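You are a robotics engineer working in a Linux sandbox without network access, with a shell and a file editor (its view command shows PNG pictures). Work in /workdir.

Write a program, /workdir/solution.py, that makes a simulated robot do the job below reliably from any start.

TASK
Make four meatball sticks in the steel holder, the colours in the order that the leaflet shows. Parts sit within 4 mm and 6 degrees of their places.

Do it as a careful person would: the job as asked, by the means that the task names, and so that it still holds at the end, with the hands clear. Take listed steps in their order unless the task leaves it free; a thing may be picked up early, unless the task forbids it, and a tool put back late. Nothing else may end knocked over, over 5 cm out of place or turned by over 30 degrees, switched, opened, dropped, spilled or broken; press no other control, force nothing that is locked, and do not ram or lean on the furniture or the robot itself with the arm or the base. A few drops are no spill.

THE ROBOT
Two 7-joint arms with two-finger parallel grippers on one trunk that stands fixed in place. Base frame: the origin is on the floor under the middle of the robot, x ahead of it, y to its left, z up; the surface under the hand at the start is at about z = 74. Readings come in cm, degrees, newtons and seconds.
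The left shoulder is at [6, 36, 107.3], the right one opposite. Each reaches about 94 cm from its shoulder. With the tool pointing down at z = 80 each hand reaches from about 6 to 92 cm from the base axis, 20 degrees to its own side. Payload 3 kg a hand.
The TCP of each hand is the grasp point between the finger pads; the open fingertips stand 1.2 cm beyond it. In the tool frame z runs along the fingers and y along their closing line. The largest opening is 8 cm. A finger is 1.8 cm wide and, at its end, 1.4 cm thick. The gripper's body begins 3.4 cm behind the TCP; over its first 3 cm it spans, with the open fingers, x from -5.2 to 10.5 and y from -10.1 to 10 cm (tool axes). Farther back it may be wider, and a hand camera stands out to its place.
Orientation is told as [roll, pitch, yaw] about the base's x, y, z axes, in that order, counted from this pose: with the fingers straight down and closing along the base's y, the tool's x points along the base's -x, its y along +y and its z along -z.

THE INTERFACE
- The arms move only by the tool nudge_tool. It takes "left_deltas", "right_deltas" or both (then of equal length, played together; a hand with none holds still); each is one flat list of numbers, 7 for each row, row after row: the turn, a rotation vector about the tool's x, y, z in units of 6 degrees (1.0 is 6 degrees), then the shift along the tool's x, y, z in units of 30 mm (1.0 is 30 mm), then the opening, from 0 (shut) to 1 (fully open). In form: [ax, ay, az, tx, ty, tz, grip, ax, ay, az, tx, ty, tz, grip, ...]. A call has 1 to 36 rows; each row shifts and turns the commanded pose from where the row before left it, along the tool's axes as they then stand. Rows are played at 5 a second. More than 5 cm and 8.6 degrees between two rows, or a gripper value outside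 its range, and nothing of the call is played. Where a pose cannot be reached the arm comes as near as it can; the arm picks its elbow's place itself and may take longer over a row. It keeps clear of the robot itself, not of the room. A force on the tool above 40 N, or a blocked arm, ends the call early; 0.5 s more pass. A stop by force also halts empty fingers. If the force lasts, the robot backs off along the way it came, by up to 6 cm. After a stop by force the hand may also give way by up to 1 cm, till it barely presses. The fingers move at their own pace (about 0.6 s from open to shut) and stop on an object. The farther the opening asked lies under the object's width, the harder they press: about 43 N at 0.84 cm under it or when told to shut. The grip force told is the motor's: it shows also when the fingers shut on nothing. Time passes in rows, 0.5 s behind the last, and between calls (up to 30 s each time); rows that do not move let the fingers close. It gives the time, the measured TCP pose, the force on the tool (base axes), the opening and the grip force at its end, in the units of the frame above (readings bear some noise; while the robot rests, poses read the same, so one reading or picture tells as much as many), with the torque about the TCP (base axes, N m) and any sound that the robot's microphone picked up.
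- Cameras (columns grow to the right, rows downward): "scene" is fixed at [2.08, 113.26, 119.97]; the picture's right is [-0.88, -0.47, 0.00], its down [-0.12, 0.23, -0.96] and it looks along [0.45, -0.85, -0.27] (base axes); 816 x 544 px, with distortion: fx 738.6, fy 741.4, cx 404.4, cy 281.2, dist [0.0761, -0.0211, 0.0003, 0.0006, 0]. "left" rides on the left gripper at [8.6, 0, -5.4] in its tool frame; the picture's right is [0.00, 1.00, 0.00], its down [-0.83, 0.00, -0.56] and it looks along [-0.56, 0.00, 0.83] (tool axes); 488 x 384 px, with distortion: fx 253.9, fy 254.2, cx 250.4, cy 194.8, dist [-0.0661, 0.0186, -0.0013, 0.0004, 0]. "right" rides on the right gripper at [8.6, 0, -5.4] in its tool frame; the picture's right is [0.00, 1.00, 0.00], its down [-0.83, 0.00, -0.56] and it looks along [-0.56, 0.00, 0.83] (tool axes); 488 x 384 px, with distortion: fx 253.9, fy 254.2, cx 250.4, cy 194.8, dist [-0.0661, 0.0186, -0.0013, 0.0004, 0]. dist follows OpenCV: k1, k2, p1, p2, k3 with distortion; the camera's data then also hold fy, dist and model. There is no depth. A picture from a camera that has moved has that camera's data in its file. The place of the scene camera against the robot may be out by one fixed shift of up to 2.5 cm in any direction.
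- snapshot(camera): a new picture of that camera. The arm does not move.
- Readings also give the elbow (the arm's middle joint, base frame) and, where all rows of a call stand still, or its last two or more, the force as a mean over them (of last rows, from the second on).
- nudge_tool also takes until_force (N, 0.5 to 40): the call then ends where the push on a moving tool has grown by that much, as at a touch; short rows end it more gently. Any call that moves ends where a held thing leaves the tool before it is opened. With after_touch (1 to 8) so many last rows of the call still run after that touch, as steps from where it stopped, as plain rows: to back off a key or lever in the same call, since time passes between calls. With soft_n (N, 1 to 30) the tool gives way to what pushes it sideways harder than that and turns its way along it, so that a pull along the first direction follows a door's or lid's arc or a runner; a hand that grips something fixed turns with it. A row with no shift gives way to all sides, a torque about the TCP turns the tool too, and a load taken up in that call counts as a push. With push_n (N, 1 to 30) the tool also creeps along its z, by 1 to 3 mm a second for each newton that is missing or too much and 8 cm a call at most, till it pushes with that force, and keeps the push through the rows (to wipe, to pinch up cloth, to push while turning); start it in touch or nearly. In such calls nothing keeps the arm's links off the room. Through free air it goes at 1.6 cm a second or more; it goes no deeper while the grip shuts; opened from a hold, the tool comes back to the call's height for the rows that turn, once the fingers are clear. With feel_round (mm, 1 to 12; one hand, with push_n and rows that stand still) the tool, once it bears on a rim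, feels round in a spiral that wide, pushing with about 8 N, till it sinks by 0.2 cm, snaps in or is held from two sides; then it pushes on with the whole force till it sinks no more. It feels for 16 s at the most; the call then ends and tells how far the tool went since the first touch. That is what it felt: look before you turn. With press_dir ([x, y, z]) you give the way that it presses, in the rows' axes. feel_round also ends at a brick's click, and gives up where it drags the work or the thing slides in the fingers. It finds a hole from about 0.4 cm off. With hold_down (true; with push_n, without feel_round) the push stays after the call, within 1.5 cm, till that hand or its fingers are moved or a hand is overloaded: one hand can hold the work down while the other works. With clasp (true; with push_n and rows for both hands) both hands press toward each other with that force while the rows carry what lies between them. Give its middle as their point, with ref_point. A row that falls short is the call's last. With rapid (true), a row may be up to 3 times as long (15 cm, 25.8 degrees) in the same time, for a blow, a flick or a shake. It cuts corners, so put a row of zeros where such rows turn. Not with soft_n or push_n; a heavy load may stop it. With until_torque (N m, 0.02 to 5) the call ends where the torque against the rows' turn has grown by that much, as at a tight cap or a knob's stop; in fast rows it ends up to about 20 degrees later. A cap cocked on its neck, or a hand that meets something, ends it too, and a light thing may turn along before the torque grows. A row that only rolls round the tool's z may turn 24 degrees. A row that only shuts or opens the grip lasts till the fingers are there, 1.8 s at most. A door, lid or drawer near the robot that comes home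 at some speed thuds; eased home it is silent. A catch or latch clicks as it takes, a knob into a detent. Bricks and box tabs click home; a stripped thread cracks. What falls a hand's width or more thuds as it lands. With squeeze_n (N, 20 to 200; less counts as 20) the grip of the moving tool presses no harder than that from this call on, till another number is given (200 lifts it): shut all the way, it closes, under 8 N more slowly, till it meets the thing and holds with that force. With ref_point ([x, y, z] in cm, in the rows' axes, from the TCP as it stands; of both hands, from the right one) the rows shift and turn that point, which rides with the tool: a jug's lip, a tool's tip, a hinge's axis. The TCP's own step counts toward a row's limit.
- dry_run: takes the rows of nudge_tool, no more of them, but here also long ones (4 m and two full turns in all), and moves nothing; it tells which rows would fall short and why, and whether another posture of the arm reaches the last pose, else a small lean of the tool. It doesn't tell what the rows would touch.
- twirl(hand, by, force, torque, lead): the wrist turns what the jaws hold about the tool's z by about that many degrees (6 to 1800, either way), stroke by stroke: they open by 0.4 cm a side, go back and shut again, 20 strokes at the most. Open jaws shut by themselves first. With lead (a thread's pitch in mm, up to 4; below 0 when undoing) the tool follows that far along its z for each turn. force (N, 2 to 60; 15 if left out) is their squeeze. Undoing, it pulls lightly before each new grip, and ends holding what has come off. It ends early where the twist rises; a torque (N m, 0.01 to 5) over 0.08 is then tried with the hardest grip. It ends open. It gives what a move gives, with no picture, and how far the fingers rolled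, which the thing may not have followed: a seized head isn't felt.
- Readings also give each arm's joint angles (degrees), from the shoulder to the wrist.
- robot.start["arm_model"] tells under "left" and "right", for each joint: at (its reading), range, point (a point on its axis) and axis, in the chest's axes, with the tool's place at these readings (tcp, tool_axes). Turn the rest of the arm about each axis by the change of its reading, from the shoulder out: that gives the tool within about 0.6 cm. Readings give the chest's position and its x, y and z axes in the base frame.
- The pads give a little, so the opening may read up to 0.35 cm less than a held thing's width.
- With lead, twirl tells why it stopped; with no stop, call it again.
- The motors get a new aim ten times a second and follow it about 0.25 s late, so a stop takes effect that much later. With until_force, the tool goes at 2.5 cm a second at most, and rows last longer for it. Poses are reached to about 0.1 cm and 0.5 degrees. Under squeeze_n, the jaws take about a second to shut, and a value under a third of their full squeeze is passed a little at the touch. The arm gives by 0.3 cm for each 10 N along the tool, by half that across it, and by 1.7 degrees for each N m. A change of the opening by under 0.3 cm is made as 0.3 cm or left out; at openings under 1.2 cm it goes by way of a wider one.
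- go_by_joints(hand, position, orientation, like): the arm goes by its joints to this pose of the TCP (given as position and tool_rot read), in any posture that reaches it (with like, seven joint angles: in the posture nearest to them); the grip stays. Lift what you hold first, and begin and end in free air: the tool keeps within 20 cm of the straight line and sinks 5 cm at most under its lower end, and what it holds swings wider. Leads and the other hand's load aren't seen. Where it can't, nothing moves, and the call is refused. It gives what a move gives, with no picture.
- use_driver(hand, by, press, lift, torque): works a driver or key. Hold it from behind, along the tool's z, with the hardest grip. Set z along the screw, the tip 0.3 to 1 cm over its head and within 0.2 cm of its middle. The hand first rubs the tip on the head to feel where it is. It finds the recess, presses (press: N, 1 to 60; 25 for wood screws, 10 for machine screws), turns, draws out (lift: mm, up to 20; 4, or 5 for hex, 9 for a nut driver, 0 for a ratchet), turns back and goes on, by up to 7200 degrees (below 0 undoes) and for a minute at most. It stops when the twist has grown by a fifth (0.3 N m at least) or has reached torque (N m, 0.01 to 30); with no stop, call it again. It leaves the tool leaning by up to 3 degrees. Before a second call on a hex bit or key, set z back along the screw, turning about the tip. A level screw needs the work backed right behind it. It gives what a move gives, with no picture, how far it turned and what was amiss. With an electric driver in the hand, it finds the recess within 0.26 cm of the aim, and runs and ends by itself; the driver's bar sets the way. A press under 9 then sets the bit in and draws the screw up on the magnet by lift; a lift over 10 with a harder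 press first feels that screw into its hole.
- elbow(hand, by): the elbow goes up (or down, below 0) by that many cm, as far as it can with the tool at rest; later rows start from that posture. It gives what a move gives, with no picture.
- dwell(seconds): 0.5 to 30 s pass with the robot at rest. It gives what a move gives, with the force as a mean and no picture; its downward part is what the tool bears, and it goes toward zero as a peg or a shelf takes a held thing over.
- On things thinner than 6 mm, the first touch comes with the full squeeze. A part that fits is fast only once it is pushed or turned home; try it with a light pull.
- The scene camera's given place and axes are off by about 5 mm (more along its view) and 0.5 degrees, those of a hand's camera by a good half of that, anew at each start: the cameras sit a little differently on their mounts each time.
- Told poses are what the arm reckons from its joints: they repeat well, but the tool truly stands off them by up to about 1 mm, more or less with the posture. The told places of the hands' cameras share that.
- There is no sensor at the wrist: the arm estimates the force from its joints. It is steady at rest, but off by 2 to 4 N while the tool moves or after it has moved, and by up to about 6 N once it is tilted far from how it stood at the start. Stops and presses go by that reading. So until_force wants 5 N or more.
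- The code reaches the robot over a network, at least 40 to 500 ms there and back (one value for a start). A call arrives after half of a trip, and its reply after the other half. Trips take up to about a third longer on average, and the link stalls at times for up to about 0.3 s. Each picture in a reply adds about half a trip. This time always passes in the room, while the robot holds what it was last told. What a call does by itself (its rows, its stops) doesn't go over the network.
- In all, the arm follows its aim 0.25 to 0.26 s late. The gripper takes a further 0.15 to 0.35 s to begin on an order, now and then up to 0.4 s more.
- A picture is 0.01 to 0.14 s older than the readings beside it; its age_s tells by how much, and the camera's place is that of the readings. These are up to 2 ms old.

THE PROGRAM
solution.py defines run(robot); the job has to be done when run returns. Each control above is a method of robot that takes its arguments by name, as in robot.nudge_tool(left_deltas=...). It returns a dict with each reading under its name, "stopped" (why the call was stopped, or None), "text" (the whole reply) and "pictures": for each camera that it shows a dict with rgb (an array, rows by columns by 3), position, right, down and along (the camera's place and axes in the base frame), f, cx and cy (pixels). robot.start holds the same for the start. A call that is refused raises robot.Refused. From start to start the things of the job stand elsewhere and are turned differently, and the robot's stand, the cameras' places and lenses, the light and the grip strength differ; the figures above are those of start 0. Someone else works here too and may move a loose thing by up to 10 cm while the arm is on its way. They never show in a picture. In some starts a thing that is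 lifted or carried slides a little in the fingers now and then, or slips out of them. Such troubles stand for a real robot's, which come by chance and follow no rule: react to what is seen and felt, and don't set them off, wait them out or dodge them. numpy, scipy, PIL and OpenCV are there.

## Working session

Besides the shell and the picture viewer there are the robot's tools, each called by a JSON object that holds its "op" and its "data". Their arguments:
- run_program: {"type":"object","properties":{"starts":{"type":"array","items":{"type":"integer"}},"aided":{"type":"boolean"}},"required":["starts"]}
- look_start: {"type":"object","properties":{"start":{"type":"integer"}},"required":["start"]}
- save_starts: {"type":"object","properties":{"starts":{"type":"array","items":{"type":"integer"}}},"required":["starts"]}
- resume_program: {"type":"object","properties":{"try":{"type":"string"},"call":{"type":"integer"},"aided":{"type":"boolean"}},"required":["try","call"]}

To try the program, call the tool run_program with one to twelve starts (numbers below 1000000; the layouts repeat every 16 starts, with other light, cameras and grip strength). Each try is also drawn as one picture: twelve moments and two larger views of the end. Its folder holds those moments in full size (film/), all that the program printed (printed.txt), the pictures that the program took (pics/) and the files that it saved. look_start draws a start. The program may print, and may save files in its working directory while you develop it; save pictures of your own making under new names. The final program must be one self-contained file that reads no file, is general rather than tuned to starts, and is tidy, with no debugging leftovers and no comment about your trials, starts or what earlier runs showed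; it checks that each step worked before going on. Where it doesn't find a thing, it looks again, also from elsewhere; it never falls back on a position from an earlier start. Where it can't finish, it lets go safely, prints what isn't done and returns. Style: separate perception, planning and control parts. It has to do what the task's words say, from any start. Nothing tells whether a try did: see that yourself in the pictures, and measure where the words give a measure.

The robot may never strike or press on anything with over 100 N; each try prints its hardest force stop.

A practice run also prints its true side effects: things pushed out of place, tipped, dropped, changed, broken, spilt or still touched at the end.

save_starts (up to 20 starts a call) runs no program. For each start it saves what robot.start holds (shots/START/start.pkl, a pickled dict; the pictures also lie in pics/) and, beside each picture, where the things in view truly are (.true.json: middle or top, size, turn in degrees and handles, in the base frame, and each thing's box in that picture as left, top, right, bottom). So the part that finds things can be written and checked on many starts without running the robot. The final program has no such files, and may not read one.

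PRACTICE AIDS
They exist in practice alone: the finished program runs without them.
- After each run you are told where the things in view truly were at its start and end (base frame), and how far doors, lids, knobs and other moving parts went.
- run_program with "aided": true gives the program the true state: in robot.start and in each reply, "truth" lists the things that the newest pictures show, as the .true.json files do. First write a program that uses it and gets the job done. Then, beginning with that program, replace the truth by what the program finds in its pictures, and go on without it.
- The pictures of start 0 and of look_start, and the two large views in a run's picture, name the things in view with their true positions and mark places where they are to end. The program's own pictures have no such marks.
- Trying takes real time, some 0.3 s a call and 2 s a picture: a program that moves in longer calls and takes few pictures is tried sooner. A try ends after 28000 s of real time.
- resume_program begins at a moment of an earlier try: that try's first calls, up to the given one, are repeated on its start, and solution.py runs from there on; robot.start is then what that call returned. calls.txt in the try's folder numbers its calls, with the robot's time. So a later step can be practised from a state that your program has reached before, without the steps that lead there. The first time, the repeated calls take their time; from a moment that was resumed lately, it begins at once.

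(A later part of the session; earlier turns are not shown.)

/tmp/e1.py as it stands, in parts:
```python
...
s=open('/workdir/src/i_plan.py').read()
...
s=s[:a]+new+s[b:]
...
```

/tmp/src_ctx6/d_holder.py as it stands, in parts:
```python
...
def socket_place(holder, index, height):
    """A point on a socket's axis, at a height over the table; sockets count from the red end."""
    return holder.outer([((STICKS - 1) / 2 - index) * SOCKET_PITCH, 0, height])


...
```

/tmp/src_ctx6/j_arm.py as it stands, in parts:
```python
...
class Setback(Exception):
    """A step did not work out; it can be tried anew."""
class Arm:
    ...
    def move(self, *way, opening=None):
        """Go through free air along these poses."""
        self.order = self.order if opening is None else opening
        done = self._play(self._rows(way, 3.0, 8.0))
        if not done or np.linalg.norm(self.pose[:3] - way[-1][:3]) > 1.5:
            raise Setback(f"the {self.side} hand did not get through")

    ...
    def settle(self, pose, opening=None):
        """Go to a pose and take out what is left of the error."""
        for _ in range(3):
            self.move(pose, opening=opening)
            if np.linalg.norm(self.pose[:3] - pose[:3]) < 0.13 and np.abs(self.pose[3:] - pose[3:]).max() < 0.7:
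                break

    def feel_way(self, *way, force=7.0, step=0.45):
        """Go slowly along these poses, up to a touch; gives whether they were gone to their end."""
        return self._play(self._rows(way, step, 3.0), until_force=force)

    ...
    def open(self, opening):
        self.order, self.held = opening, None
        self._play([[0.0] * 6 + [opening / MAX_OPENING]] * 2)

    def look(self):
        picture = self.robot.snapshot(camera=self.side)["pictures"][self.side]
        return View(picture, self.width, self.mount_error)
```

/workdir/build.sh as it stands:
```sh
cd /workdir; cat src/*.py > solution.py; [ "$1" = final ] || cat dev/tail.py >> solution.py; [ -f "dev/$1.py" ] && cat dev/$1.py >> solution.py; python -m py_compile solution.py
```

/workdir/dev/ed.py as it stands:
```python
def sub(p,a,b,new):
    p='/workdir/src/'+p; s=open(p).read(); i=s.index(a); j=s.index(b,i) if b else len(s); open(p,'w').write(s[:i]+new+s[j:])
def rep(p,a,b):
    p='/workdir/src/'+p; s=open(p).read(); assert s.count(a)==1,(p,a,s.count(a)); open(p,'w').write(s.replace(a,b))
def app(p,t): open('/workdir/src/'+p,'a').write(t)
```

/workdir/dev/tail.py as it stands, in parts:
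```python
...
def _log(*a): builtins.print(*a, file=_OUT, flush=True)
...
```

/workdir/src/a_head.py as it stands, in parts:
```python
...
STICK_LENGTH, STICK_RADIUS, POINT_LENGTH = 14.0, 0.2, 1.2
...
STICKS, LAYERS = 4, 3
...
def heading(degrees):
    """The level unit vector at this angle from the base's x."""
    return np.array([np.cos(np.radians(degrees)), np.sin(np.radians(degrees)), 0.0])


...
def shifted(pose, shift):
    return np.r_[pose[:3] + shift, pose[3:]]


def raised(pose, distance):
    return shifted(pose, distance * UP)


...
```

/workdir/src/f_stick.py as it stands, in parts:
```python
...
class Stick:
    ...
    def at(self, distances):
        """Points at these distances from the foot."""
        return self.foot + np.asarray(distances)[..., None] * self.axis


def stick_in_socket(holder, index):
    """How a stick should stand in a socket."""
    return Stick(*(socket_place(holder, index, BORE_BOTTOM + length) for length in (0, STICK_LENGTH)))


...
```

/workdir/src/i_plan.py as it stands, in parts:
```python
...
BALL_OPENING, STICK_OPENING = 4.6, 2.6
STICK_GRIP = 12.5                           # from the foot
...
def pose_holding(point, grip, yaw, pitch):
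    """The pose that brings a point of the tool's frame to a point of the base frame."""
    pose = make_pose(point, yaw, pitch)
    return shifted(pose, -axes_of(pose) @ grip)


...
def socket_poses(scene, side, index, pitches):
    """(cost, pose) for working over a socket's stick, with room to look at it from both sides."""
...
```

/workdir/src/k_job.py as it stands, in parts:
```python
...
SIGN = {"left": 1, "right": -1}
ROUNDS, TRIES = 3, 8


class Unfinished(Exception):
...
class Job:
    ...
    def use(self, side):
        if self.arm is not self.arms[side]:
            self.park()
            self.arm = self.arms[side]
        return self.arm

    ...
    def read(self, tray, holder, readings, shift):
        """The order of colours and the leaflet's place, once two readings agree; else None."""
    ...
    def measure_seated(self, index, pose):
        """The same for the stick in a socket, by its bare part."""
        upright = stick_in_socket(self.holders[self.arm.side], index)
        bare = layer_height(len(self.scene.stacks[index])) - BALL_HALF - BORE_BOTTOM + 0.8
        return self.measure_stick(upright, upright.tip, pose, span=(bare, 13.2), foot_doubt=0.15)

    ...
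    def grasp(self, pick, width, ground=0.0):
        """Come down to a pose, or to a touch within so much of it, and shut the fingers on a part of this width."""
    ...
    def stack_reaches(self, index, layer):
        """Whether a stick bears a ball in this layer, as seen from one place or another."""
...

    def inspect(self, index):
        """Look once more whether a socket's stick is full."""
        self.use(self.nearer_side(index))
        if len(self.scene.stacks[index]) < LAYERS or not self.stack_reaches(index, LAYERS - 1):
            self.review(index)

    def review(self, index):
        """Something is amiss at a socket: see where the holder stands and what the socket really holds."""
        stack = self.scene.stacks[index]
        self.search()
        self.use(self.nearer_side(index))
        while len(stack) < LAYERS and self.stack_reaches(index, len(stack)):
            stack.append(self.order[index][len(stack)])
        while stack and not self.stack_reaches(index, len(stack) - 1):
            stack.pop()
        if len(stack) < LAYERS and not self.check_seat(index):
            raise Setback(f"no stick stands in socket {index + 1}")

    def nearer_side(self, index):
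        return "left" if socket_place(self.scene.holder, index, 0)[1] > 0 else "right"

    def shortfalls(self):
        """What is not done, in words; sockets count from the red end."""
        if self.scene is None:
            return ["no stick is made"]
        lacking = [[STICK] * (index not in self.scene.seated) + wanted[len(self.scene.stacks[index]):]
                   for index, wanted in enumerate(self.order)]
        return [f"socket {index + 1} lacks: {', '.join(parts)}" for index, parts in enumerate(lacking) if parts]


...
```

{"op": "run_program", "data": {"starts": [108,109,110,111,112,113,114,115,1237,2345,34570,45678], "aided": false}}

```text
start 108: the program ran to its end; ended at 514 s after 393 calls; force stops 0; side effects: none; picture: runs/021_start108/film.png
truly, at the start (base frame, cm): bamboo stick middle [72.0, -0.7, 81.9], turned -90.0 degrees; bamboo stick middle [72.0, -6.7, 81.9], turned -90.0 degrees; bamboo stick middle [71.4, -12.7, 81.9], turned -90.0 degrees; bamboo stick middle [71.4, -19.2, 81.9], turned -90.0 degrees; pierced black meatball middle [53.3, -37.4, 76.1], turned 35.0 degrees; pierced fish ball middle [64.1, -46.3, 75.2], turned 176.0 degrees; pierced prawn ball middle [46.0, 5.5, 75.2], turned 177.0 degrees; pierced black meatball middle [51.9, 28.2, 75.2], turned 160.0 degrees; pierced fish ball middle [81.6, 17.4, 75.2], turned -158.0 degrees; pierced prawn ball middle [63.7, 21.3, 76.1], turned 101.0 degrees; pierced black meatball middle [56.7, -30.0, 76.1], turned -90.0 degrees; pierced prawn ball middle [73.2, -26.7, 76.1], turned 21.0 degrees; pierced prawn ball middle [59.3, 12.4, 76.1], turned -73.0 degrees; pierced black meatball middle [66.9, -32.9, 76.1], turned -50.0 degrees; pierced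 fish ball middle [72.2, 9.5, 76.1], turned -59.0 degrees; pierced fish ball middle [82.2, -41.1, 75.2], turned -159.0 degrees
truly, at the end (base frame, cm): bamboo stick middle [60.8, -0.2, 83.3], turned -90.0 degrees; bamboo stick middle [60.7, -6.7, 83.3], turned -88.0 degrees; bamboo stick middle [60.7, -13.3, 83.3], turned -93.0 degrees; bamboo stick middle [60.7, -19.7, 83.3], turned -90.0 degrees; pierced black meatball middle [60.7, -19.6, 80.5], turned 120.0 degrees; pierced fish ball middle [60.8, -19.7, 85.4], turned -93.0 degrees; pierced prawn ball middle [60.7, -13.2, 80.5], turned -180.0 degrees; pierced black meatball middle [60.8, -0.2, 80.5], turned -167.0 degrees; pierced fish ball middle [60.8, -0.2, 83.0], turned -144.0 degrees; pierced prawn ball middle [60.8, -0.2, 85.4], turned 103.0 degrees; pierced black meatball middle [60.6, -6.7, 85.4], turned -116.0 degrees; pierced prawn ball middle [60.7, -19.6, 83.0], turned 26.0 degrees; pierced prawn ball middle [60.7, -6.7, 83.0], turned -43.0 degrees; pierced black meatball middle [60.6, -13.2, 83.0], turned -53.0 degrees; pierced fish ball middle [60.7, -6.6, 80.5], turned -88.0 degrees; pierced fish ball middle [60.7, -13.2, 85.4], turned -173.0 degrees
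a fish ball is not where it was
Done: four meatball sticks stand in the holder.

start 109: the program ran to its end; ended at 610 s after 484 calls; force stops 0; side effects: none; picture: runs/021_start109/film.png
truly, at the start (base frame, cm): bamboo stick middle [71.9, -5.7, 81.9], turned -90.0 degrees; bamboo stick middle [71.9, -11.7, 81.9], turned -90.0 degrees; bamboo stick middle [71.5, -17.7, 81.9], turned -90.0 degrees; bamboo stick middle [71.4, -24.2, 81.9], turned -90.0 degrees; pierced black meatball middle [53.1, -39.7, 76.1], turned -29.0 degrees; pierced fish ball middle [74.5, -38.6, 76.1], turned 20.0 degrees; pierced prawn ball middle [64.2, 5.0, 76.1], turned -90.0 degrees; pierced black meatball middle [45.6, 12.2, 75.2], turned -14.0 degrees; pierced fish ball middle [68.2, -11.7, 76.1], turned 117.0 degrees; pierced prawn ball middle [64.2, 12.5, 76.1], turned -90.0 degrees; pierced black meatball middle [56.7, -35.0, 76.1], turned -90.0 degrees; pierced prawn ball middle [65.3, -43.8, 76.1], turned 72.0 degrees; pierced prawn ball middle [48.5, -2.0, 75.2], turned 93.0 degrees; pierced black meatball middle [70.7, -30.3, 76.1], turned 95.0 degrees; pierced fish ball middle [72.5, 4.0, 76.1], turned -106.0 degrees; pierced fish ball middle [63.0, -50.0, 75.2], turned -167.0 degrees
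truly, at the end (base frame, cm): bamboo stick middle [60.7, -5.3, 83.3], turned -91.0 degrees; bamboo stick middle [60.8, -11.7, 83.3], turned -83.0 degrees; bamboo stick middle [60.7, -18.2, 83.3], turned -89.0 degrees; bamboo stick middle [60.7, -24.8, 83.3], turned -76.0 degrees; pierced black meatball middle [60.7, -24.8, 80.5], turned 69.0 degrees; pierced fish ball middle [60.7, -18.1, 85.4], turned 20.0 degrees; pierced prawn ball middle [60.8, -11.8, 83.0], turned -120.0 degrees; pierced black meatball middle [60.7, -5.2, 80.5], turned -15.0 degrees; pierced fish ball middle [60.7, -5.3, 83.0], turned 173.0 degrees; pierced prawn ball middle [60.6, -5.3, 85.4], turned -28.0 degrees; pierced black meatball middle [60.6, -18.2, 83.0], turned -119.0 degrees; pierced prawn ball middle [60.7, -24.8, 83.0], turned 149.0 degrees; pierced prawn ball middle [60.7, -18.2, 80.5], turned 109.0 degrees; pierced black meatball middle [60.7, -11.8, 85.4], turned 80.0 degrees; pierced fish ball middle [60.8, -11.7, 80.5], turned -108.0 degrees; pierced fish ball middle [60.6, -24.8, 85.4], turned -77.0 degrees
a part slipped out of the right hand
Done: four meatball sticks stand in the holder.

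start 110: the program ran to its end; ended at 597 s after 407 calls; force stops 0; side effects: none; picture: runs/021_start110/film.png
truly, at the start (base frame, cm): bamboo stick middle [72.0, 4.3, 81.9], turned -90.0 degrees; bamboo stick middle [72.0, -1.7, 81.9], turned -90.0 degrees; bamboo stick middle [72.0, -7.7, 81.9], turned -90.0 degrees; bamboo stick middle [71.4, -14.2, 81.9], turned -90.0 degrees; pierced black meatball middle [54.0, -32.0, 76.1], turned 118.0 degrees; pierced fish ball middle [80.5, -40.9, 75.2], turned -157.0 degrees; pierced prawn ball middle [53.1, 5.4, 76.2], turned 53.0 degrees; pierced black meatball middle [57.1, 20.7, 76.1], turned 11.0 degrees; pierced fish ball middle [79.1, 29.0, 75.2], turned -51.0 degrees; pierced prawn ball middle [62.6, 23.5, 76.1], turned 35.0 degrees; pierced black meatball middle [53.9, -26.3, 76.1], turned 102.0 degrees; pierced prawn ball middle [71.8, -19.9, 76.1], turned -92.0 degrees; pierced prawn ball middle [49.0, -14.4, 75.3], turned 66.0 degrees; pierced black meatball middle [79.5, -31.4, 75.2], turned 14.0 degrees; pierced fish ball middle [70.7, 20.3, 76.1], turned 27.0 degrees; pierced fish ball middle [59.3, -22.7, 76.1], turned -148.0 degrees
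truly, at the end (base frame, cm): bamboo stick middle [60.7, 4.8, 83.3], turned -89.0 degrees; bamboo stick middle [60.7, -1.8, 83.3], turned -90.0 degrees; bamboo stick middle [60.7, -8.2, 83.3], turned -90.0 degrees; bamboo stick middle [60.6, -14.8, 83.3], turned -91.0 degrees; pierced black meatball middle [60.6, -14.8, 80.5], turned 108.0 degrees; pierced fish ball middle [60.6, -14.8, 85.4], turned -157.0 degrees; pierced prawn ball middle [60.6, -1.8, 83.0], turned 115.0 degrees; pierced black meatball middle [60.6, 4.7, 80.5], turned 11.0 degrees; pierced fish ball middle [60.7, 4.7, 83.0], turned -51.0 degrees; pierced prawn ball middle [60.7, 4.8, 85.4], turned 112.0 degrees; pierced black meatball middle [60.6, -1.7, 85.4], turned 104.0 degrees; pierced prawn ball middle [60.6, -14.8, 83.0], turned -92.0 degrees; pierced prawn ball middle [60.7, -8.1, 80.5], turned 68.0 degrees; pierced black meatball middle [60.6, -8.2, 83.0], turned 15.0 degrees; pierced fish ball middle [60.7, -1.8, 80.5], turned 24.0 degrees; pierced fish ball middle [60.7, -8.3, 85.4], turned 152.0 degrees
Done: four meatball sticks stand in the holder.

start 111: the program ran to its end; ended at 819 s after 528 calls; force stops 0; side effects: none; picture: runs/021_start111/film.png
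truly, at the start (base frame, cm): bamboo stick middle [71.9, -0.7, 81.9], turned -90.0 degrees; bamboo stick middle [71.9, -6.7, 81.9], turned -90.0 degrees; bamboo stick middle [71.5, -12.7, 81.9], turned -90.0 degrees; bamboo stick middle [71.4, -19.2, 81.9], turned -90.0 degrees; pierced black meatball middle [57.7, -37.8, 76.1], turned 147.0 degrees; pierced fish ball middle [74.3, -35.0, 76.1], turned -26.0 degrees; pierced prawn ball middle [46.3, 0.2, 75.2], turned -122.0 degrees; pierced black meatball middle [60.0, 14.6, 76.1], turned 2.0 degrees; pierced fish ball middle [79.7, 19.1, 75.2], turned -46.0 degrees; pierced prawn ball middle [64.1, 21.3, 76.1], turned -67.0 degrees; pierced black meatball middle [56.7, -30.0, 76.1], turned -90.0 degrees; pierced prawn ball middle [67.3, -44.7, 75.2], turned -20.0 degrees; pierced prawn ball middle [63.6, 7.0, 76.1], turned 13.0 degrees; pierced black meatball middle [73.3, -46.9, 75.3], turned 51.0 degrees; pierced fish ball middle [82.0, 13.0, 75.2], turned -70.0 degrees; pierced fish ball middle [69.2, -24.3, 76.1], turned -45.0 degrees
truly, at the end (base frame, cm): bamboo stick middle [60.7, -0.2, 83.3], turned -89.0 degrees; bamboo stick middle [60.7, -6.8, 83.3], turned -90.0 degrees; bamboo stick middle [60.7, -13.2, 83.3], turned -92.0 degrees; bamboo stick middle [60.8, -19.7, 83.3], turned -69.0 degrees; pierced black meatball middle [60.7, -19.7, 80.5], turned 88.0 degrees; pierced fish ball middle [60.8, -19.8, 85.4], turned -22.0 degrees; pierced prawn ball middle [60.7, -13.1, 80.5], turned -122.0 degrees; pierced black meatball middle [60.6, -0.2, 80.5], turned 2.0 degrees; pierced fish ball middle [60.6, -0.2, 83.0], turned -46.0 degrees; pierced prawn ball middle [60.7, -0.2, 85.4], turned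 53.0 degrees; pierced black meatball middle [60.8, -13.2, 83.0], turned -119.0 degrees; pierced prawn ball middle [60.7, -19.6, 83.0], turned 67.0 degrees; pierced prawn ball middle [60.7, -6.7, 83.0], turned -17.0 degrees; pierced black meatball middle [60.7, -6.7, 85.4], turned 157.0 degrees; pierced fish ball middle [60.7, -6.7, 80.5], turned -57.0 degrees; pierced fish ball middle [60.8, -13.2, 85.4], turned -45.0 degrees
a black meatball is not where it was
a part slipped out of the left hand
Done: four meatball sticks stand in the holder.

start 112: the program ran to its end; ended at 581 s after 396 calls; force stops 0; side effects: none; picture: runs/021_start112/film.png
truly, at the start (base frame, cm): bamboo stick middle [76.9, 9.3, 81.9], turned -90.0 degrees; bamboo stick middle [76.9, 3.3, 81.9], turned -90.0 degrees; bamboo stick middle [76.5, -2.7, 81.9], turned -90.0 degrees; bamboo stick middle [76.4, -9.2, 81.9], turned -90.0 degrees; pierced black meatball middle [61.7, -27.5, 76.1], turned -90.0 degrees; pierced fish ball middle [74.0, -23.7, 76.1], turned -54.0 degrees; pierced prawn ball middle [67.2, 17.7, 76.1], turned -48.0 degrees; pierced black meatball middle [52.6, 26.3, 75.2], turned -97.0 degrees; pierced fish ball middle [85.3, 32.1, 75.2], turned -165.0 degrees; pierced prawn ball middle [67.2, 27.8, 76.1], turned 69.0 degrees; pierced black meatball middle [58.9, -21.2, 76.1], turned 116.0 degrees; pierced prawn ball middle [85.2, -32.2, 75.2], turned 106.0 degrees; pierced prawn ball middle [46.5, 12.0, 75.2], turned 32.0 degrees; pierced black meatball middle [79.2, -22.3, 76.1], turned 108.0 degrees; pierced fish ball middle [71.9, 37.0, 75.2], turned -72.0 degrees; pierced fish ball middle [64.2, -35.8, 75.2], turned 38.0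 degrees
truly, at the end (base frame, cm): bamboo stick middle [65.6, 9.8, 83.3], turned -85.0 degrees; bamboo stick middle [65.7, 3.4, 83.3], turned -93.0 degrees; bamboo stick middle [65.7, -3.2, 83.3], turned -92.0 degrees; bamboo stick middle [65.6, -9.7, 83.3], turned -90.0 degrees; pierced black meatball middle [65.6, -9.7, 80.5], turned -90.0 degrees; pierced fish ball middle [65.7, 3.4, 80.5], turned -55.0 degrees; pierced prawn ball middle [65.7, 3.4, 83.0], turned -94.0 degrees; pierced black meatball middle [65.6, 9.9, 80.5], turned -98.0 degrees; pierced fish ball middle [65.6, -3.2, 85.4], turned -164.0 degrees; pierced prawn ball middle [65.6, 9.9, 85.4], turned 129.0 degrees; pierced black meatball middle [65.6, 3.3, 85.4], turned 114.0 degrees; pierced prawn ball middle [65.6, -9.7, 83.0], turned 107.0 degrees; pierced prawn ball middle [65.6, -3.2, 80.5], turned 31.0 degrees; pierced black meatball middle [65.6, -3.2, 83.0], turned 109.0 degrees; pierced fish ball middle [65.7, 9.8, 83.0], turned 3.0 degrees; pierced fish ball middle [65.6, -9.7, 85.4], turned 128.0 degrees
Done: four meatball sticks stand in the holder.

start 113: the program ran to its end; ended at 599 s after 443 calls; force stops 0; side effects: none; picture: runs/021_start113/film.png
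truly, at the start (base frame, cm): bamboo stick middle [72.0, 9.3, 81.9], turned -90.0 degrees; bamboo stick middle [72.0, 3.3, 81.9], turned -90.0 degrees; bamboo stick middle [71.5, -2.7, 81.9], turned -90.0 degrees; bamboo stick middle [71.5, -9.3, 81.9], turned -90.0 degrees; pierced black meatball middle [55.9, -22.4, 76.1], turned -119.0 degrees; pierced fish ball middle [59.7, -36.9, 75.2], turned 117.0 degrees; pierced prawn ball middle [48.5, 11.6, 75.3], turned 116.0 degrees; pierced black meatball middle [47.6, 27.6, 75.2], turned -101.0 degrees; pierced fish ball middle [67.7, 36.1, 75.3], turned 173.0 degrees; pierced prawn ball middle [62.7, 29.4, 76.1], turned 37.0 degrees; pierced black meatball middle [49.7, -28.0, 75.2], turned -7.0 degrees; pierced prawn ball middle [80.4, -27.4, 75.2], turned 138.0 degrees; pierced prawn ball middle [43.9, 10.7, 75.2], turned 10.0 degrees; pierced black meatball middle [67.4, -10.5, 76.1], turned -104.0 degrees; pierced fish ball middle [74.4, 38.3, 75.2], turned 95.0 degrees; pierced fish ball middle [69.5, -22.4, 76.1], turned -22.0 degrees
truly, at the end (base frame, cm): bamboo stick middle [60.7, 9.7, 83.3], turned -91.0 degrees; bamboo stick middle [60.6, 3.1, 83.3], turned -90.0 degrees; bamboo stick middle [60.7, -3.2, 83.3], turned -93.0 degrees; bamboo stick middle [60.6, -9.8, 83.3], turned -85.0 degrees; pierced black meatball middle [60.6, -3.2, 83.0], turned -118.0 degrees; pierced fish ball middle [60.5, -9.8, 85.4], turned -167.0 degrees; pierced prawn ball middle [60.6, 3.1, 83.0], turned 71.0 degrees; pierced black meatball middle [60.7, 9.6, 80.5], turned -104.0 degrees; pierced fish ball middle [60.6, 3.2, 80.5], turned 114.0 degrees; pierced prawn ball middle [60.7, 9.6, 85.4], turned 127.0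 degrees; pierced black meatball middle [60.7, -9.8, 80.5], turned -8.0 degrees; pierced prawn ball middle [60.7, -9.8, 83.0], turned 138.0 degrees; pierced prawn ball middle [60.7, -3.2, 80.5], turned 10.0 degrees; pierced black meatball middle [60.6, 3.0, 85.4], turned 75.0 degrees; pierced fish ball middle [60.7, 9.7, 83.0], turned 96.0 degrees; pierced fish ball middle [60.6, -3.3, 85.4], turned -23.0 degrees
Done: four meatball sticks stand in the holder.

start 114: the program ran to its end; ended at 636 s after 408 calls; force stops 0; side effects: none; picture: runs/021_start114/film.png
truly, at the start (base frame, cm): bamboo stick middle [81.9, 14.3, 81.9], turned -90.0 degrees; bamboo stick middle [81.9, 8.3, 81.9], turned -90.0 degrees; bamboo stick middle [81.5, 2.3, 81.9], turned -90.0 degrees; bamboo stick middle [81.4, -4.2, 81.9], turned -90.0 degrees; pierced black meatball middle [66.7, -22.5, 76.1], turned -90.0 degrees; pierced fish ball middle [90.5, -26.6, 75.2], turned 5.0 degrees; pierced prawn ball middle [51.5, 16.5, 75.2], turned -124.0 degrees; pierced black meatball middle [67.8, 41.9, 75.2], turned -177.0 degrees; pierced fish ball middle [80.1, 29.6, 76.1], turned -31.0 degrees; pierced prawn ball middle [74.2, 32.5, 76.1], turned -90.0 degrees; pierced black meatball middle [67.5, -17.8, 76.1], turned 66.0 degrees; pierced prawn ball middle [82.6, -23.8, 76.1], turned 128.0 degrees; pierced prawn ball middle [67.9, 22.7, 76.1], turned -147.0 degrees; pierced black meatball middle [77.3, -19.4, 76.1], turned 77.0 degrees; pierced fish ball middle [83.6, 36.3, 76.1], turned -175.0 degrees; pierced fish ball middle [77.7, -31.6, 75.2], turned 100.0 degrees
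truly, at the end (base frame, cm): bamboo stick middle [70.7, 14.8, 83.3], turned -71.0 degrees; bamboo stick middle [70.6, 8.3, 83.3], turned -88.0 degrees; bamboo stick middle [70.6, 1.8, 83.3], turned -92.0 degrees; bamboo stick middle [70.6, -4.7, 83.3], turned -90.0 degrees; pierced black meatball middle [70.6, -4.6, 80.5], turned -135.0 degrees; pierced fish ball middle [70.7, 1.9, 85.4], turned -145.0 degrees; pierced prawn ball middle [70.7, 1.8, 80.5], turned -93.0 degrees; pierced black meatball middle [70.6, 14.8, 80.5], turned -177.0 degrees; pierced fish ball middle [70.6, 8.3, 80.5], turned -31.0 degrees; pierced prawn ball middle [70.7, 14.8, 85.4], turned -28.0 degrees; pierced black meatball middle [70.6, 8.2, 85.4], turned 67.0 degrees; pierced prawn ball middle [70.6, -4.6, 83.0], turned 81.0 degrees; pierced prawn ball middle [70.6, 8.2, 83.0], turned 140.0 degrees; pierced black meatball middle [70.6, 1.8, 83.0], turned 102.0 degrees; pierced fish ball middle [70.7, 14.8, 83.0], turned -174.0 degrees; pierced fish ball middle [70.6, -4.7, 85.4], turned 22.0 degrees
a black meatball is not where it was
Done: four meatball sticks stand in the holder.

start 115: the program ran to its end; ended at 655 s after 401 calls; force stops 0; side effects: none; picture: runs/021_start115/film.png
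truly, at the start (base frame, cm): bamboo stick middle [71.9, 14.3, 81.9], turned -90.0 degrees; bamboo stick middle [71.9, 8.3, 81.9], turned -90.0 degrees; bamboo stick middle [71.5, 2.3, 81.9], turned -90.0 degrees; bamboo stick middle [71.4, -4.3, 81.9], turned -90.0 degrees; pierced black meatball middle [54.4, -21.4, 76.1], turned 82.0 degrees; pierced fish ball middle [62.2, -20.0, 76.1], turned -157.0 degrees; pierced prawn ball middle [39.5, 14.9, 75.2], turned -68.0 degrees; pierced black meatball middle [45.4, 31.5, 75.2], turned -50.0 degrees; pierced fish ball middle [80.7, 38.5, 75.2], turned 155.0 degrees; pierced prawn ball middle [61.6, 33.0, 76.1], turned -131.0 degrees; pierced black meatball middle [54.0, -15.5, 76.1], turned -16.0 degrees; pierced prawn ball middle [66.5, -31.1, 75.2], turned -32.0 degrees; pierced prawn ball middle [48.2, 16.1, 75.2], turned 162.0 degrees; pierced black meatball middle [82.0, -27.9, 75.2], turned 158.0 degrees; pierced fish ball middle [69.0, 42.0, 75.2], turned -149.0 degrees; pierced fish ball middle [71.1, -10.3, 76.1], turned 11.0 degrees
truly, at the end (base frame, cm): bamboo stick middle [60.7, 14.8, 83.3], turned -91.0 degrees; bamboo stick middle [60.6, 8.2, 83.3], turned -90.0 degrees; bamboo stick middle [60.7, 1.7, 83.3], turned -90.0 degrees; bamboo stick middle [60.7, -4.7, 83.3], turned -85.0 degrees; pierced black meatball middle [60.7, 1.6, 83.0], turned 71.0 degrees; pierced fish ball middle [60.7, -4.8, 85.4], turned -157.0 degrees; pierced prawn ball middle [60.7, 1.7, 80.5], turned -68.0 degrees; pierced black meatball middle [60.7, 14.7, 80.5], turned -50.0 degrees; pierced fish ball middle [60.6, 8.3, 80.5], turned 156.0 degrees; pierced prawn ball middle [60.7, 14.7, 85.4], turned -55.0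 degrees; pierced black meatball middle [60.6, 8.1, 85.4], turned -16.0 degrees; pierced prawn ball middle [60.7, -4.7, 83.0], turned 58.0 degrees; pierced prawn ball middle [60.7, 8.2, 83.0], turned 160.0 degrees; pierced black meatball middle [60.7, -4.8, 80.5], turned 98.0 degrees; pierced fish ball middle [60.6, 14.8, 83.0], turned -74.0 degrees; pierced fish ball middle [60.6, 1.6, 85.4], turned 11.0 degrees
Done: four meatball sticks stand in the holder.

start 1237: the program ran to its end; ended at 805 s after 539 calls; force stops 0; side effects: none; picture: runs/021_start1237/film.png
truly, at the start (base frame, cm): bamboo stick middle [81.9, 9.3, 81.9], turned -90.0 degrees; bamboo stick middle [81.9, 3.3, 81.9], turned -90.0 degrees; bamboo stick middle [81.5, -2.7, 81.9], turned -90.0 degrees; bamboo stick middle [81.4, -9.2, 81.9], turned -90.0 degrees; pierced black meatball middle [58.6, -25.0, 75.3], turned 97.0 degrees; pierced fish ball middle [91.5, -36.9, 75.2], turned -23.0 degrees; pierced prawn ball middle [55.8, 9.4, 75.2], turned -114.0 degrees; pierced black meatball middle [53.5, 26.5, 75.2], turned 122.0 degrees; pierced fish ball middle [77.8, 4.8, 76.1], turned -1.0 degrees; pierced prawn ball middle [72.8, 25.9, 76.1], turned 170.0 degrees; pierced black meatball middle [67.6, -28.8, 76.1], turned 28.0 degrees; pierced prawn ball middle [75.8, -27.1, 76.1], turned 176.0 degrees; pierced prawn ball middle [58.6, -14.0, 75.2], turned -124.0 degrees; pierced black meatball middle [90.5, -30.7, 75.2], turned -118.0 degrees; pierced fish ball middle [81.5, 21.2, 76.1], turned -73.0 degrees; pierced fish ball middle [84.5, -31.0, 76.1], turned 90.0 degrees
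truly, at the end (base frame, cm): bamboo stick middle [70.7, 9.8, 83.3], turned -79.0 degrees; bamboo stick middle [70.7, 3.3, 83.3], turned -67.0 degrees; bamboo stick middle [70.7, -3.1, 83.3], turned -90.0 degrees; bamboo stick middle [70.7, -9.6, 83.3], turned -90.0 degrees; pierced black meatball middle [70.7, -3.1, 83.0], turned -114.0 degrees; pierced fish ball middle [70.7, -3.1, 85.4], turned 118.0 degrees; pierced prawn ball middle [70.7, 3.4, 83.0], turned -112.0 degrees; pierced black meatball middle [70.7, 9.9, 80.5], turned 122.0 degrees; pierced fish ball middle [70.7, 9.8, 83.0], turned 166.0 degrees; pierced prawn ball middle [70.7, 9.8, 85.4], turned 168.0 degrees; pierced black meatball middle [70.7, -9.6, 80.5], turned 104.0 degrees; pierced prawn ball middle [70.8, -9.6, 83.0], turned 175.0 degrees; pierced prawn ball middle [70.7, -3.1, 80.5], turned -124.0 degrees; pierced black meatball middle [70.7, 3.3, 85.4], turned 113.0 degrees; pierced fish ball middle [70.7, 3.4, 80.5], turned -66.0 degrees; pierced fish ball middle [70.8, -9.6, 85.4], turned 89.0 degrees
a part slipped out of the right hand
Done: four meatball sticks stand in the holder.

start 2345: the program ran to its end; ended at 488 s after 411 calls; force stops 0; side effects: none; picture: runs/021_start2345/film.png
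truly, at the start (base frame, cm): bamboo stick middle [76.9, -5.7, 81.9], turned -90.0 degrees; bamboo stick middle [76.9, -11.7, 81.9], turned -90.0 degrees; bamboo stick middle [76.5, -17.7, 81.9], turned -90.0 degrees; bamboo stick middle [76.4, -24.2, 81.9], turned -90.0 degrees; pierced black meatball middle [61.7, -42.5, 76.1], turned -90.0 degrees; pierced fish ball middle [82.1, -51.1, 75.2], turned 48.0 degrees; pierced prawn ball middle [58.5, 3.3, 76.1], turned 67.0 degrees; pierced black meatball middle [47.1, 13.2, 75.2], turned -90.0 degrees; pierced fish ball middle [86.6, 18.7, 75.2], turned -167.0 degrees; pierced prawn ball middle [67.7, 9.9, 76.1], turned 57.0 degrees; pierced black meatball middle [54.2, -43.5, 75.3], turned 87.0 degrees; pierced prawn ball middle [76.8, -34.9, 76.1], turned 177.0 degrees; pierced prawn ball middle [45.2, -4.8, 75.2], turned -128.0 degrees; pierced black meatball middle [66.1, -51.5, 75.2], turned -123.0 degrees; pierced fish ball middle [73.2, -3.2, 76.1], turned -16.0 degrees; pierced fish ball middle [87.0, -43.9, 75.2], turned 171.0 degrees
truly, at the end (base frame, cm): bamboo stick middle [65.6, -5.3, 83.3], turned -69.0 degrees; bamboo stick middle [65.7, -11.7, 83.3], turned -92.0 degrees; bamboo stick middle [65.7, -18.2, 83.3], turned -97.0 degrees; bamboo stick middle [65.7, -24.7, 83.3], turned -90.0 degrees; pierced black meatball middle [65.7, -18.2, 83.0], turned -91.0 degrees; pierced fish ball middle [65.8, -24.7, 85.4], turned 93.0 degrees; pierced prawn ball middle [65.7, -11.7, 83.0], turned -22.0 degrees; pierced black meatball middle [65.7, -5.2, 80.5], turned -90.0 degrees; pierced fish ball middle [65.6, -5.2, 83.0], turned -153.0 degrees; pierced prawn ball middle [65.5, -5.3, 85.4],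 turned 59.0 degrees; pierced black meatball middle [65.7, -11.7, 85.4], turned 81.0 degrees; pierced prawn ball middle [65.7, -24.7, 83.0], turned 176.0 degrees; pierced prawn ball middle [65.7, -18.2, 80.5], turned -128.0 degrees; pierced black meatball middle [65.7, -24.6, 80.5], turned -49.0 degrees; pierced fish ball middle [65.8, -11.6, 80.5], turned 156.0 degrees; pierced fish ball middle [65.6, -18.3, 85.4], turned 141.0 degrees
Done: four meatball sticks stand in the holder.

start 34570: the program ran to its end; ended at 550 s after 393 calls; force stops 0; side effects: none; picture: runs/021_start34570/film.png
truly, at the start (base frame, cm): bamboo stick middle [76.9, 4.3, 81.9], turned -90.0 degrees; bamboo stick middle [76.9, -1.7, 81.9], turned -90.0 degrees; bamboo stick middle [76.5, -7.7, 81.9], turned -90.0 degrees; bamboo stick middle [76.4, -14.3, 81.9], turned -90.0 degrees; pierced black meatball middle [60.9, -33.5, 76.1], turned -44.0 degrees; pierced fish ball middle [70.4, -33.7, 76.1], turned 59.0 degrees; pierced prawn ball middle [68.4, 15.2, 76.1], turned -177.0 degrees; pierced black meatball middle [65.4, 21.5, 76.1], turned -123.0 degrees; pierced fish ball middle [76.8, 11.0, 76.1], turned 119.0 degrees; pierced prawn ball middle [69.4, 26.6, 76.1], turned -86.0 degrees; pierced black meatball middle [58.7, -25.2, 76.1], turned 23.0 degrees; pierced prawn ball middle [67.8, -41.8, 75.2], turned -156.0 degrees; pierced prawn ball middle [47.8, 8.2, 75.2], turned 103.0 degrees; pierced black meatball middle [86.7, -31.1, 75.2], turned 159.0 degrees; pierced fish ball middle [78.9, 17.8, 76.1], turned -128.0 degrees; pierced fish ball middle [77.7, -34.1, 76.1], turned -56.0 degrees
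truly, at the end (base frame, cm): bamboo stick middle [65.6, 4.7, 83.3], turned -66.0 degrees; bamboo stick middle [65.7, -1.8, 83.3], turned -48.0 degrees; bamboo stick middle [65.7, -8.3, 83.3], turned -91.0 degrees; bamboo stick middle [65.7, -14.8, 83.3], turned -89.0 degrees; pierced black meatball middle [65.7, -14.8, 80.5], turned -14.0 degrees; pierced fish ball middle [65.6, -8.3, 85.4], turned 133.0 degrees; pierced prawn ball middle [65.7, -1.7, 83.0], turned 159.0 degrees; pierced black meatball middle [65.6, 4.7, 80.5], turned -122.0 degrees; pierced fish ball middle [65.7, -1.8, 80.5], turned 118.0 degrees; pierced prawn ball middle [65.5, 4.7, 85.4], turned -85.0 degrees; pierced black meatball middle [65.7, -1.8, 85.4], turned 22.0 degrees; pierced prawn ball middle [65.7, -14.8, 83.0], turned -81.0 degrees; pierced prawn ball middle [65.7, -8.3, 80.5], turned 105.0 degrees; pierced black meatball middle [65.7, -8.3, 83.0], turned 113.0 degrees; pierced fish ball middle [65.6, 4.7, 83.0], turned -128.0 degrees; pierced fish ball middle [65.7, -14.8, 85.4], turned -11.0 degrees
Done: four meatball sticks stand in the holder.

start 45678: the program ran to its end; ended at 727 s after 578 calls; force stops 0; side effects: none; picture: runs/021_start45678/film.png
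truly, at the start (base frame, cm): bamboo stick middle [72.0, 4.3, 81.9], turned -90.0 degrees; bamboo stick middle [72.0, -1.7, 81.9], turned -90.0 degrees; bamboo stick middle [72.0, -7.7, 81.9], turned -90.0 degrees; bamboo stick middle [71.4, -14.2, 81.9], turned -90.0 degrees; pierced black meatball middle [54.0, -32.0, 76.1], turned 118.0 degrees; pierced fish ball middle [80.5, -40.9, 75.2], turned -157.0 degrees; pierced prawn ball middle [53.1, 5.4, 76.2], turned 53.0 degrees; pierced black meatball middle [57.1, 20.7, 76.1], turned 11.0 degrees; pierced fish ball middle [79.1, 29.0, 75.2], turned -51.0 degrees; pierced prawn ball middle [62.6, 23.5, 76.1], turned 35.0 degrees; pierced black meatball middle [53.9, -26.3, 76.1], turned 102.0 degrees; pierced prawn ball middle [71.8, -19.9, 76.1], turned -92.0 degrees; pierced prawn ball middle [49.0, -14.4, 75.3], turned 66.0 degrees; pierced black meatball middle [79.5, -31.4, 75.2], turned 14.0 degrees; pierced fish ball middle [70.7, 20.3, 76.1], turned 27.0 degrees; pierced fish ball middle [59.3, -22.7, 76.1], turned -148.0 degrees
truly, at the end (base frame, cm): bamboo stick middle [60.7, 4.7, 83.3], turned -88.0 degrees; bamboo stick middle [60.7, -1.7, 83.3], turned -77.0 degrees; bamboo stick middle [60.7, -8.1, 83.3], turned -90.0 degrees; bamboo stick middle [60.7, -14.5, 83.3], turned -90.0 degrees; pierced black meatball middle [60.7, -14.6, 80.5], turned 118.0 degrees; pierced fish ball middle [60.7, -14.5, 85.4], turned -158.0 degrees; pierced prawn ball middle [60.7, -1.6, 83.0], turned 53.0 degrees; pierced black meatball middle [60.6, 4.8, 80.5], turned 11.0 degrees; pierced fish ball middle [60.7, 4.7, 83.0], turned -67.0 degrees; pierced prawn ball middle [60.7, 4.8, 85.4], turned 111.0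 degrees; pierced black meatball middle [60.7, -1.6, 85.4], turned 105.0 degrees; pierced prawn ball middle [60.7, -14.6, 83.0], turned -93.0 degrees; pierced prawn ball middle [60.7, -8.1, 80.5], turned 67.0 degrees; pierced black meatball middle [60.7, -8.1, 83.0], turned -152.0 degrees; pierced fish ball middle [60.7, -1.7, 80.5], turned 26.0 degrees; pierced fish ball middle [60.7, -8.2, 85.4], turned -22.0 degrees
a part slipped out of the right hand
a part slipped out of the left hand
Done: four meatball sticks stand in the holder.
```

```bash
cd /workdir && cp -r src /tmp/src_20of20 && python - <<'EOF'
exec(open('/workdir/dev/ed.py').read())
sub('k_job.py','    def inspect(self, index):','    def review(self, index):','''    def inspect(self, index):
        """Look once more whether a socket's stick is full and stands straight."""
        stack = self.scene.stacks[index]
        self.use(self.nearer_side(index))
        if len(stack) < LAYERS or not self.stack_reaches(index, LAYERS - 1):
            self.review(index)
        if len(stack) == LAYERS:
            self.straighten(index)

    def straighten(self, index):
        """Bring a stick upright if it leans in its socket so far that its top ball may be off its place."""
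        arm, scene = self.arm, self.scene
        upright = stick_in_socket(self.holders[arm.side], index)
        for _, pose in socket_poses(scene, arm.side, index, (0, -10, -20))[:3]:
            stick, _ = self.measure_seated(index, pose)
            if stick is None:
                continue
            scene.seated[index] = stick
            if np.linalg.norm(stick.tip - upright.tip) < MOST_LEAN:
                return
            pick, goal = (pose_holding(s.at(STICK_GRIP), np.zeros(3), pose[5], pose[4]) for s in (stick, upright))
            arm.settle(raised(pick, 3.2))
            self.grasp(pick, 2 * STICK_RADIUS)
            arm.feel_way(shifted(arm.pose, (goal - pick)[:3] * [1, 1, 0]), step=0.2)
            arm.open(STICK_OPENING)
            arm.move(raised(arm.pose, 5.0))
        raise Setback(f"the stick in socket {index + 1} was not seen to stand straight")

''')
rep('k_job.py','ROUNDS, TRIES = 3, 8\n','ROUNDS, TRIES = 3, 8\nMOST_LEAN = 0.33    # of a finished stick, at its tip\n')
open('dev/lean.py','w').write('''

# ---- DEV: lean the full sticks on purpose ----
_rng = np.random.default_rng(int(_time.time() * 1000) % 2 ** 31)
_str = Job.straighten
def _report(s, index, tag):
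    p = socket_place(s.scene.holder, index, 0); s.arm.look()
    _log('LEAN', tag, index, [(t['name'].split()[1], (t['centre'] - p)[:2], t['tilt']) for t in _S['truth'] if np.linalg.norm((t['centre'] - p)[:2]) < 1.5])
def _str2(s, index):
    a = s.arm; up = stick_in_socket(s.holders[a.side], index); pose = socket_poses(s.scene, a.side, index, (0, -10, -20))[0][1]
    st, _ = s.measure_seated(index, pose); _report(s, index, 'natural %s' % (None if st is None else (st.tip - up.tip)[:2]))
    if st is not None:
        pick = pose_holding(st.at(STICK_GRIP), np.zeros(3), pose[5], pose[4]); goal = pose_holding(up.at(STICK_GRIP) + _rng.uniform(.35, .65) * heading(_rng.uniform(0, 360)), np.zeros(3), pose[5], pose[4])
        a.settle(raised(pick, 3.2)); s.grasp(pick, .4); a.feel_way(goal, step=.2); a.open(2.6); a.move(raised(a.pose, 6)); _report(s, index, 'leant')
    try: _str(s, index)
    finally: _report(s, index, 'after')
Job.straighten = _str2
''')
EOF
sh build.sh lean
```

```text
(no output)
```

{"op": "run_program", "data": {"starts": [2,6,9,13], "aided": true}}

```text
start 2: the program ran to its end; ended at 666 s after 484 calls; force stops 0; side effects: none; picture: runs/022_start2/film.png
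truly, at the start (base frame, cm): bamboo stick middle [81.9, 14.3, 81.9], turned -90.0 degrees; bamboo stick middle [81.9, 8.3, 81.9], turned -90.0 degrees; bamboo stick middle [81.5, 2.3, 81.9], turned -90.0 degrees; bamboo stick middle [81.4, -4.3, 81.9], turned -90.0 degrees; pierced black meatball middle [66.7, -22.5, 76.1], turned -90.0 degrees; pierced fish ball middle [90.5, -26.6, 75.2], turned 5.0 degrees; pierced prawn ball middle [51.5, 16.4, 75.2], turned -124.0 degrees; pierced black meatball middle [67.8, 41.9, 75.2], turned -177.0 degrees; pierced fish ball middle [80.1, 29.6, 76.1], turned -31.0 degrees; pierced prawn ball middle [74.2, 32.5, 76.1], turned -90.0 degrees; pierced black meatball middle [67.5, -17.8, 76.1], turned 66.0 degrees; pierced prawn ball middle [82.6, -23.8, 76.1], turned 128.0 degrees; pierced prawn ball middle [67.9, 22.7, 76.1], turned -147.0 degrees; pierced black meatball middle [77.3, -19.4, 76.1], turned 77.0 degrees; pierced fish ball middle [83.6, 36.3, 76.1], turned -175.0 degrees; pierced fish ball middle [77.7, -31.7, 75.2], turned 100.0 degrees
truly, at the end (base frame, cm): bamboo stick middle [70.7, 14.8, 83.3], turned -69.0 degrees; bamboo stick middle [70.7, 8.2, 83.3], turned -84.0 degrees; bamboo stick middle [70.7, 1.7, 83.3], turned -115.0 degrees; bamboo stick middle [70.7, -4.7, 83.3], turned -91.0 degrees; pierced black meatball middle [70.6, -4.8, 80.5], turned -134.0 degrees; pierced fish ball middle [70.8, 1.8, 85.4], turned -145.0 degrees; pierced prawn ball middle [70.7, 1.7, 80.5], turned -90.0 degrees; pierced black meatball middle [70.7, 14.8, 80.5], turned 114.0 degrees; pierced fish ball middle [70.8, 8.2, 80.5], turned 108.0 degrees; pierced prawn ball middle [70.6, 14.9, 85.4], turned -136.0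 degrees; pierced black meatball middle [70.7, 8.2, 85.4], turned 67.0 degrees; pierced prawn ball middle [70.7, -4.7, 83.0], turned 82.0 degrees; pierced prawn ball middle [70.8, 8.2, 83.0], turned -70.0 degrees; pierced black meatball middle [70.7, 1.7, 83.0], turned 105.0 degrees; pierced fish ball middle [70.7, 14.9, 83.0], turned -159.0 degrees; pierced fish ball middle [70.7, -4.7, 85.4], turned 23.0 degrees
a fish ball is not where it was
a fish ball is not where it was
Done: four meatball sticks stand in the holder.

start 6: the program ran to its end; ended at 623 s after 490 calls; force stops 0; side effects: none; picture: runs/022_start6/film.png
truly, at the start (base frame, cm): bamboo stick middle [72.0, -0.7, 81.9], turned -90.0 degrees; bamboo stick middle [72.0, -6.7, 81.9], turned -90.0 degrees; bamboo stick middle [72.0, -12.7, 81.9], turned -90.0 degrees; bamboo stick middle [71.4, -19.3, 81.9], turned -90.0 degrees; pierced black meatball middle [53.3, -35.3, 76.1], turned -174.0 degrees; pierced fish ball middle [66.9, -31.1, 76.1], turned -33.0 degrees; pierced prawn ball middle [62.5, 7.3, 76.1], turned -32.0 degrees; pierced black meatball middle [59.2, 14.8, 76.1], turned -136.0 degrees; pierced fish ball middle [68.8, 20.0, 76.1], turned 38.0 degrees; pierced prawn ball middle [63.3, 21.6, 76.2], turned -40.0 degrees; pierced black meatball middle [55.4, -30.2, 76.1], turned 122.0 degrees; pierced prawn ball middle [60.7, -27.8, 76.1], turned -90.0 degrees; pierced prawn ball middle [46.0, 2.5, 75.2], turned 1.0 degrees; pierced black meatball middle [70.1, -40.3, 76.1], turned 17.0 degrees; pierced fish ball middle [71.9, 28.0, 75.2], turned 8.0 degrees; pierced fish ball middle [80.8, -36.7, 75.2], turned 137.0 degrees
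truly, at the end (base frame, cm): bamboo stick middle [60.7, -0.2, 83.3], turned -91.0 degrees; bamboo stick middle [60.7, -6.7, 83.3], turned -89.0 degrees; bamboo stick middle [60.6, -13.2, 83.3], turned -89.0 degrees; bamboo stick middle [60.7, -19.7, 83.3], turned -110.0 degrees; pierced black meatball middle [60.6, -13.2, 83.0], turned -83.0 degrees; pierced fish ball middle [60.7, -6.6, 80.5], turned -18.0 degrees; pierced prawn ball middle [60.7, -6.6, 83.0], turned -77.0 degrees; pierced black meatball middle [60.6, -0.2, 80.5], turned -136.0 degrees; pierced fish ball middle [60.5, -13.2, 85.4], turned 128.0 degrees; pierced prawn ball middle [60.6, -0.2, 85.4], turned -40.0 degrees; pierced black meatball middle [60.7, -6.6, 85.4], turned 106.0 degrees; pierced prawn ball middle [60.7, -19.7, 83.0], turned -156.0 degrees; pierced prawn ball middle [60.6, -13.2, 80.5], turned 1.0 degrees; pierced black meatball middle [60.7, -19.7, 80.5], turned 123.0 degrees; pierced fish ball middle [60.6, -0.2, 83.0], turned -37.0 degrees; pierced fish ball middle [60.6, -19.7, 85.4], turned 115.0 degrees
Done: four meatball sticks stand in the holder.

start 9: the program ran to its end; ended at 731 s after 487 calls; force stops 0; side effects: none; picture: runs/022_start9/film.png
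truly, at the start (base frame, cm): bamboo stick middle [76.9, -5.7, 81.9], turned -90.0 degrees; bamboo stick middle [76.9, -11.7, 81.9], turned -90.0 degrees; bamboo stick middle [76.5, -17.7, 81.9], turned -90.0 degrees; bamboo stick middle [76.4, -24.2, 81.9], turned -90.0 degrees; pierced black meatball middle [61.7, -42.5, 76.1], turned -90.0 degrees; pierced fish ball middle [82.1, -51.1, 75.2], turned 48.0 degrees; pierced prawn ball middle [58.5, 3.3, 76.1], turned 67.0 degrees; pierced black meatball middle [47.1, 13.2, 75.2], turned -90.0 degrees; pierced fish ball middle [86.6, 18.7, 75.2], turned -167.0 degrees; pierced prawn ball middle [67.7, 9.9, 76.1], turned 57.0 degrees; pierced black meatball middle [54.2, -43.5, 75.3], turned 87.0 degrees; pierced prawn ball middle [76.8, -34.9, 76.1], turned 177.0 degrees; pierced prawn ball middle [45.2, -4.8, 75.2], turned -128.0 degrees; pierced black meatball middle [66.1, -51.5, 75.2], turned -123.0 degrees; pierced fish ball middle [73.2, -3.2, 76.1], turned -16.0 degrees; pierced fish ball middle [87.0, -43.9, 75.2], turned 171.0 degrees
truly, at the end (base frame, cm): bamboo stick middle [65.7, -5.2, 83.3], turned -90.0 degrees; bamboo stick middle [65.7, -11.7, 83.3], turned -87.0 degrees; bamboo stick middle [65.7, -18.2, 83.3], turned -90.0 degrees; bamboo stick middle [65.7, -24.6, 83.3], turned -87.0 degrees; pierced black meatball middle [65.7, -18.2, 83.0], turned -90.0 degrees; pierced fish ball middle [65.7, -24.6, 85.4], turned 93.0 degrees; pierced prawn ball middle [65.7, -11.6, 83.0], turned -23.0 degrees; pierced black meatball middle [65.6, -5.3, 80.5], turned -89.0 degrees; pierced fish ball middle [65.7, -5.3, 83.0], turned -152.0 degrees; pierced prawn ball middle [65.7, -5.3, 85.4],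 turned 58.0 degrees; pierced black meatball middle [65.6, -11.7, 85.4], turned 82.0 degrees; pierced prawn ball middle [65.7, -24.6, 83.0], turned 163.0 degrees; pierced prawn ball middle [65.7, -18.2, 80.5], turned -128.0 degrees; pierced black meatball middle [65.7, -24.7, 80.5], turned -59.0 degrees; pierced fish ball middle [65.7, -11.7, 80.5], turned 151.0 degrees; pierced fish ball middle [65.7, -18.2, 85.4], turned 140.0 degrees
Done: four meatball sticks stand in the holder.

start 13: the program ran to its end; ended at 562 s after 470 calls; force stops 0; side effects: none; picture: runs/022_start13/film.png
truly, at the start (base frame, cm): bamboo stick middle [71.9, -5.7, 81.9], turned -90.0 degrees; bamboo stick middle [71.9, -11.7, 81.9], turned -90.0 degrees; bamboo stick middle [71.5, -17.7, 81.9], turned -90.0 degrees; bamboo stick middle [71.4, -24.3, 81.9], turned -90.0 degrees; pierced black meatball middle [53.1, -39.7, 76.1], turned -29.0 degrees; pierced fish ball middle [74.5, -38.6, 76.1], turned 20.0 degrees; pierced prawn ball middle [64.2, 5.0, 76.1], turned -90.0 degrees; pierced black meatball middle [45.6, 12.2, 75.2], turned -14.0 degrees; pierced fish ball middle [68.2, -11.7, 76.1], turned 117.0 degrees; pierced prawn ball middle [64.2, 12.5, 76.1], turned -90.0 degrees; pierced black meatball middle [56.7, -35.0, 76.1], turned -90.0 degrees; pierced prawn ball middle [65.3, -43.8, 76.1], turned 72.0 degrees; pierced prawn ball middle [48.5, -2.1, 75.2], turned 93.0 degrees; pierced black meatball middle [70.7, -30.3, 76.1], turned 94.0 degrees; pierced fish ball middle [72.5, 4.0, 76.1], turned -106.0 degrees; pierced fish ball middle [63.0, -50.0, 75.2], turned -167.0 degrees
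truly, at the end (base frame, cm): bamboo stick middle [60.7, -5.2, 83.3], turned -90.0 degrees; bamboo stick middle [60.7, -11.8, 83.3], turned -91.0 degrees; bamboo stick middle [60.7, -18.2, 83.3], turned -90.0 degrees; bamboo stick middle [60.7, -24.7, 83.3], turned -88.0 degrees; pierced black meatball middle [60.7, -24.7, 80.5], turned 62.0 degrees; pierced fish ball middle [60.8, -18.2, 85.4], turned 21.0 degrees; pierced prawn ball middle [60.7, -11.8, 83.0], turned -118.0 degrees; pierced black meatball middle [60.6, -5.2, 80.5], turned -13.0 degrees; pierced fish ball middle [60.7, -11.7, 80.5], turned -63.0 degrees; pierced prawn ball middle [60.7, -5.2, 85.4], turned -134.0 degrees; pierced black meatball middle [60.7, -18.3, 83.0], turned -118.0 degrees; pierced prawn ball middle [60.7, -24.6, 83.0], turned 148.0 degrees; pierced prawn ball middle [60.7, -18.2, 80.5], turned 92.0 degrees; pierced black meatball middle [60.7, -11.8, 85.4], turned 82.0 degrees; pierced fish ball middle [60.7, -5.1, 83.0], turned -106.0 degrees; pierced fish ball middle [60.7, -24.6, 85.4], turned -76.0 degrees
Done: four meatball sticks stand in the holder.
```

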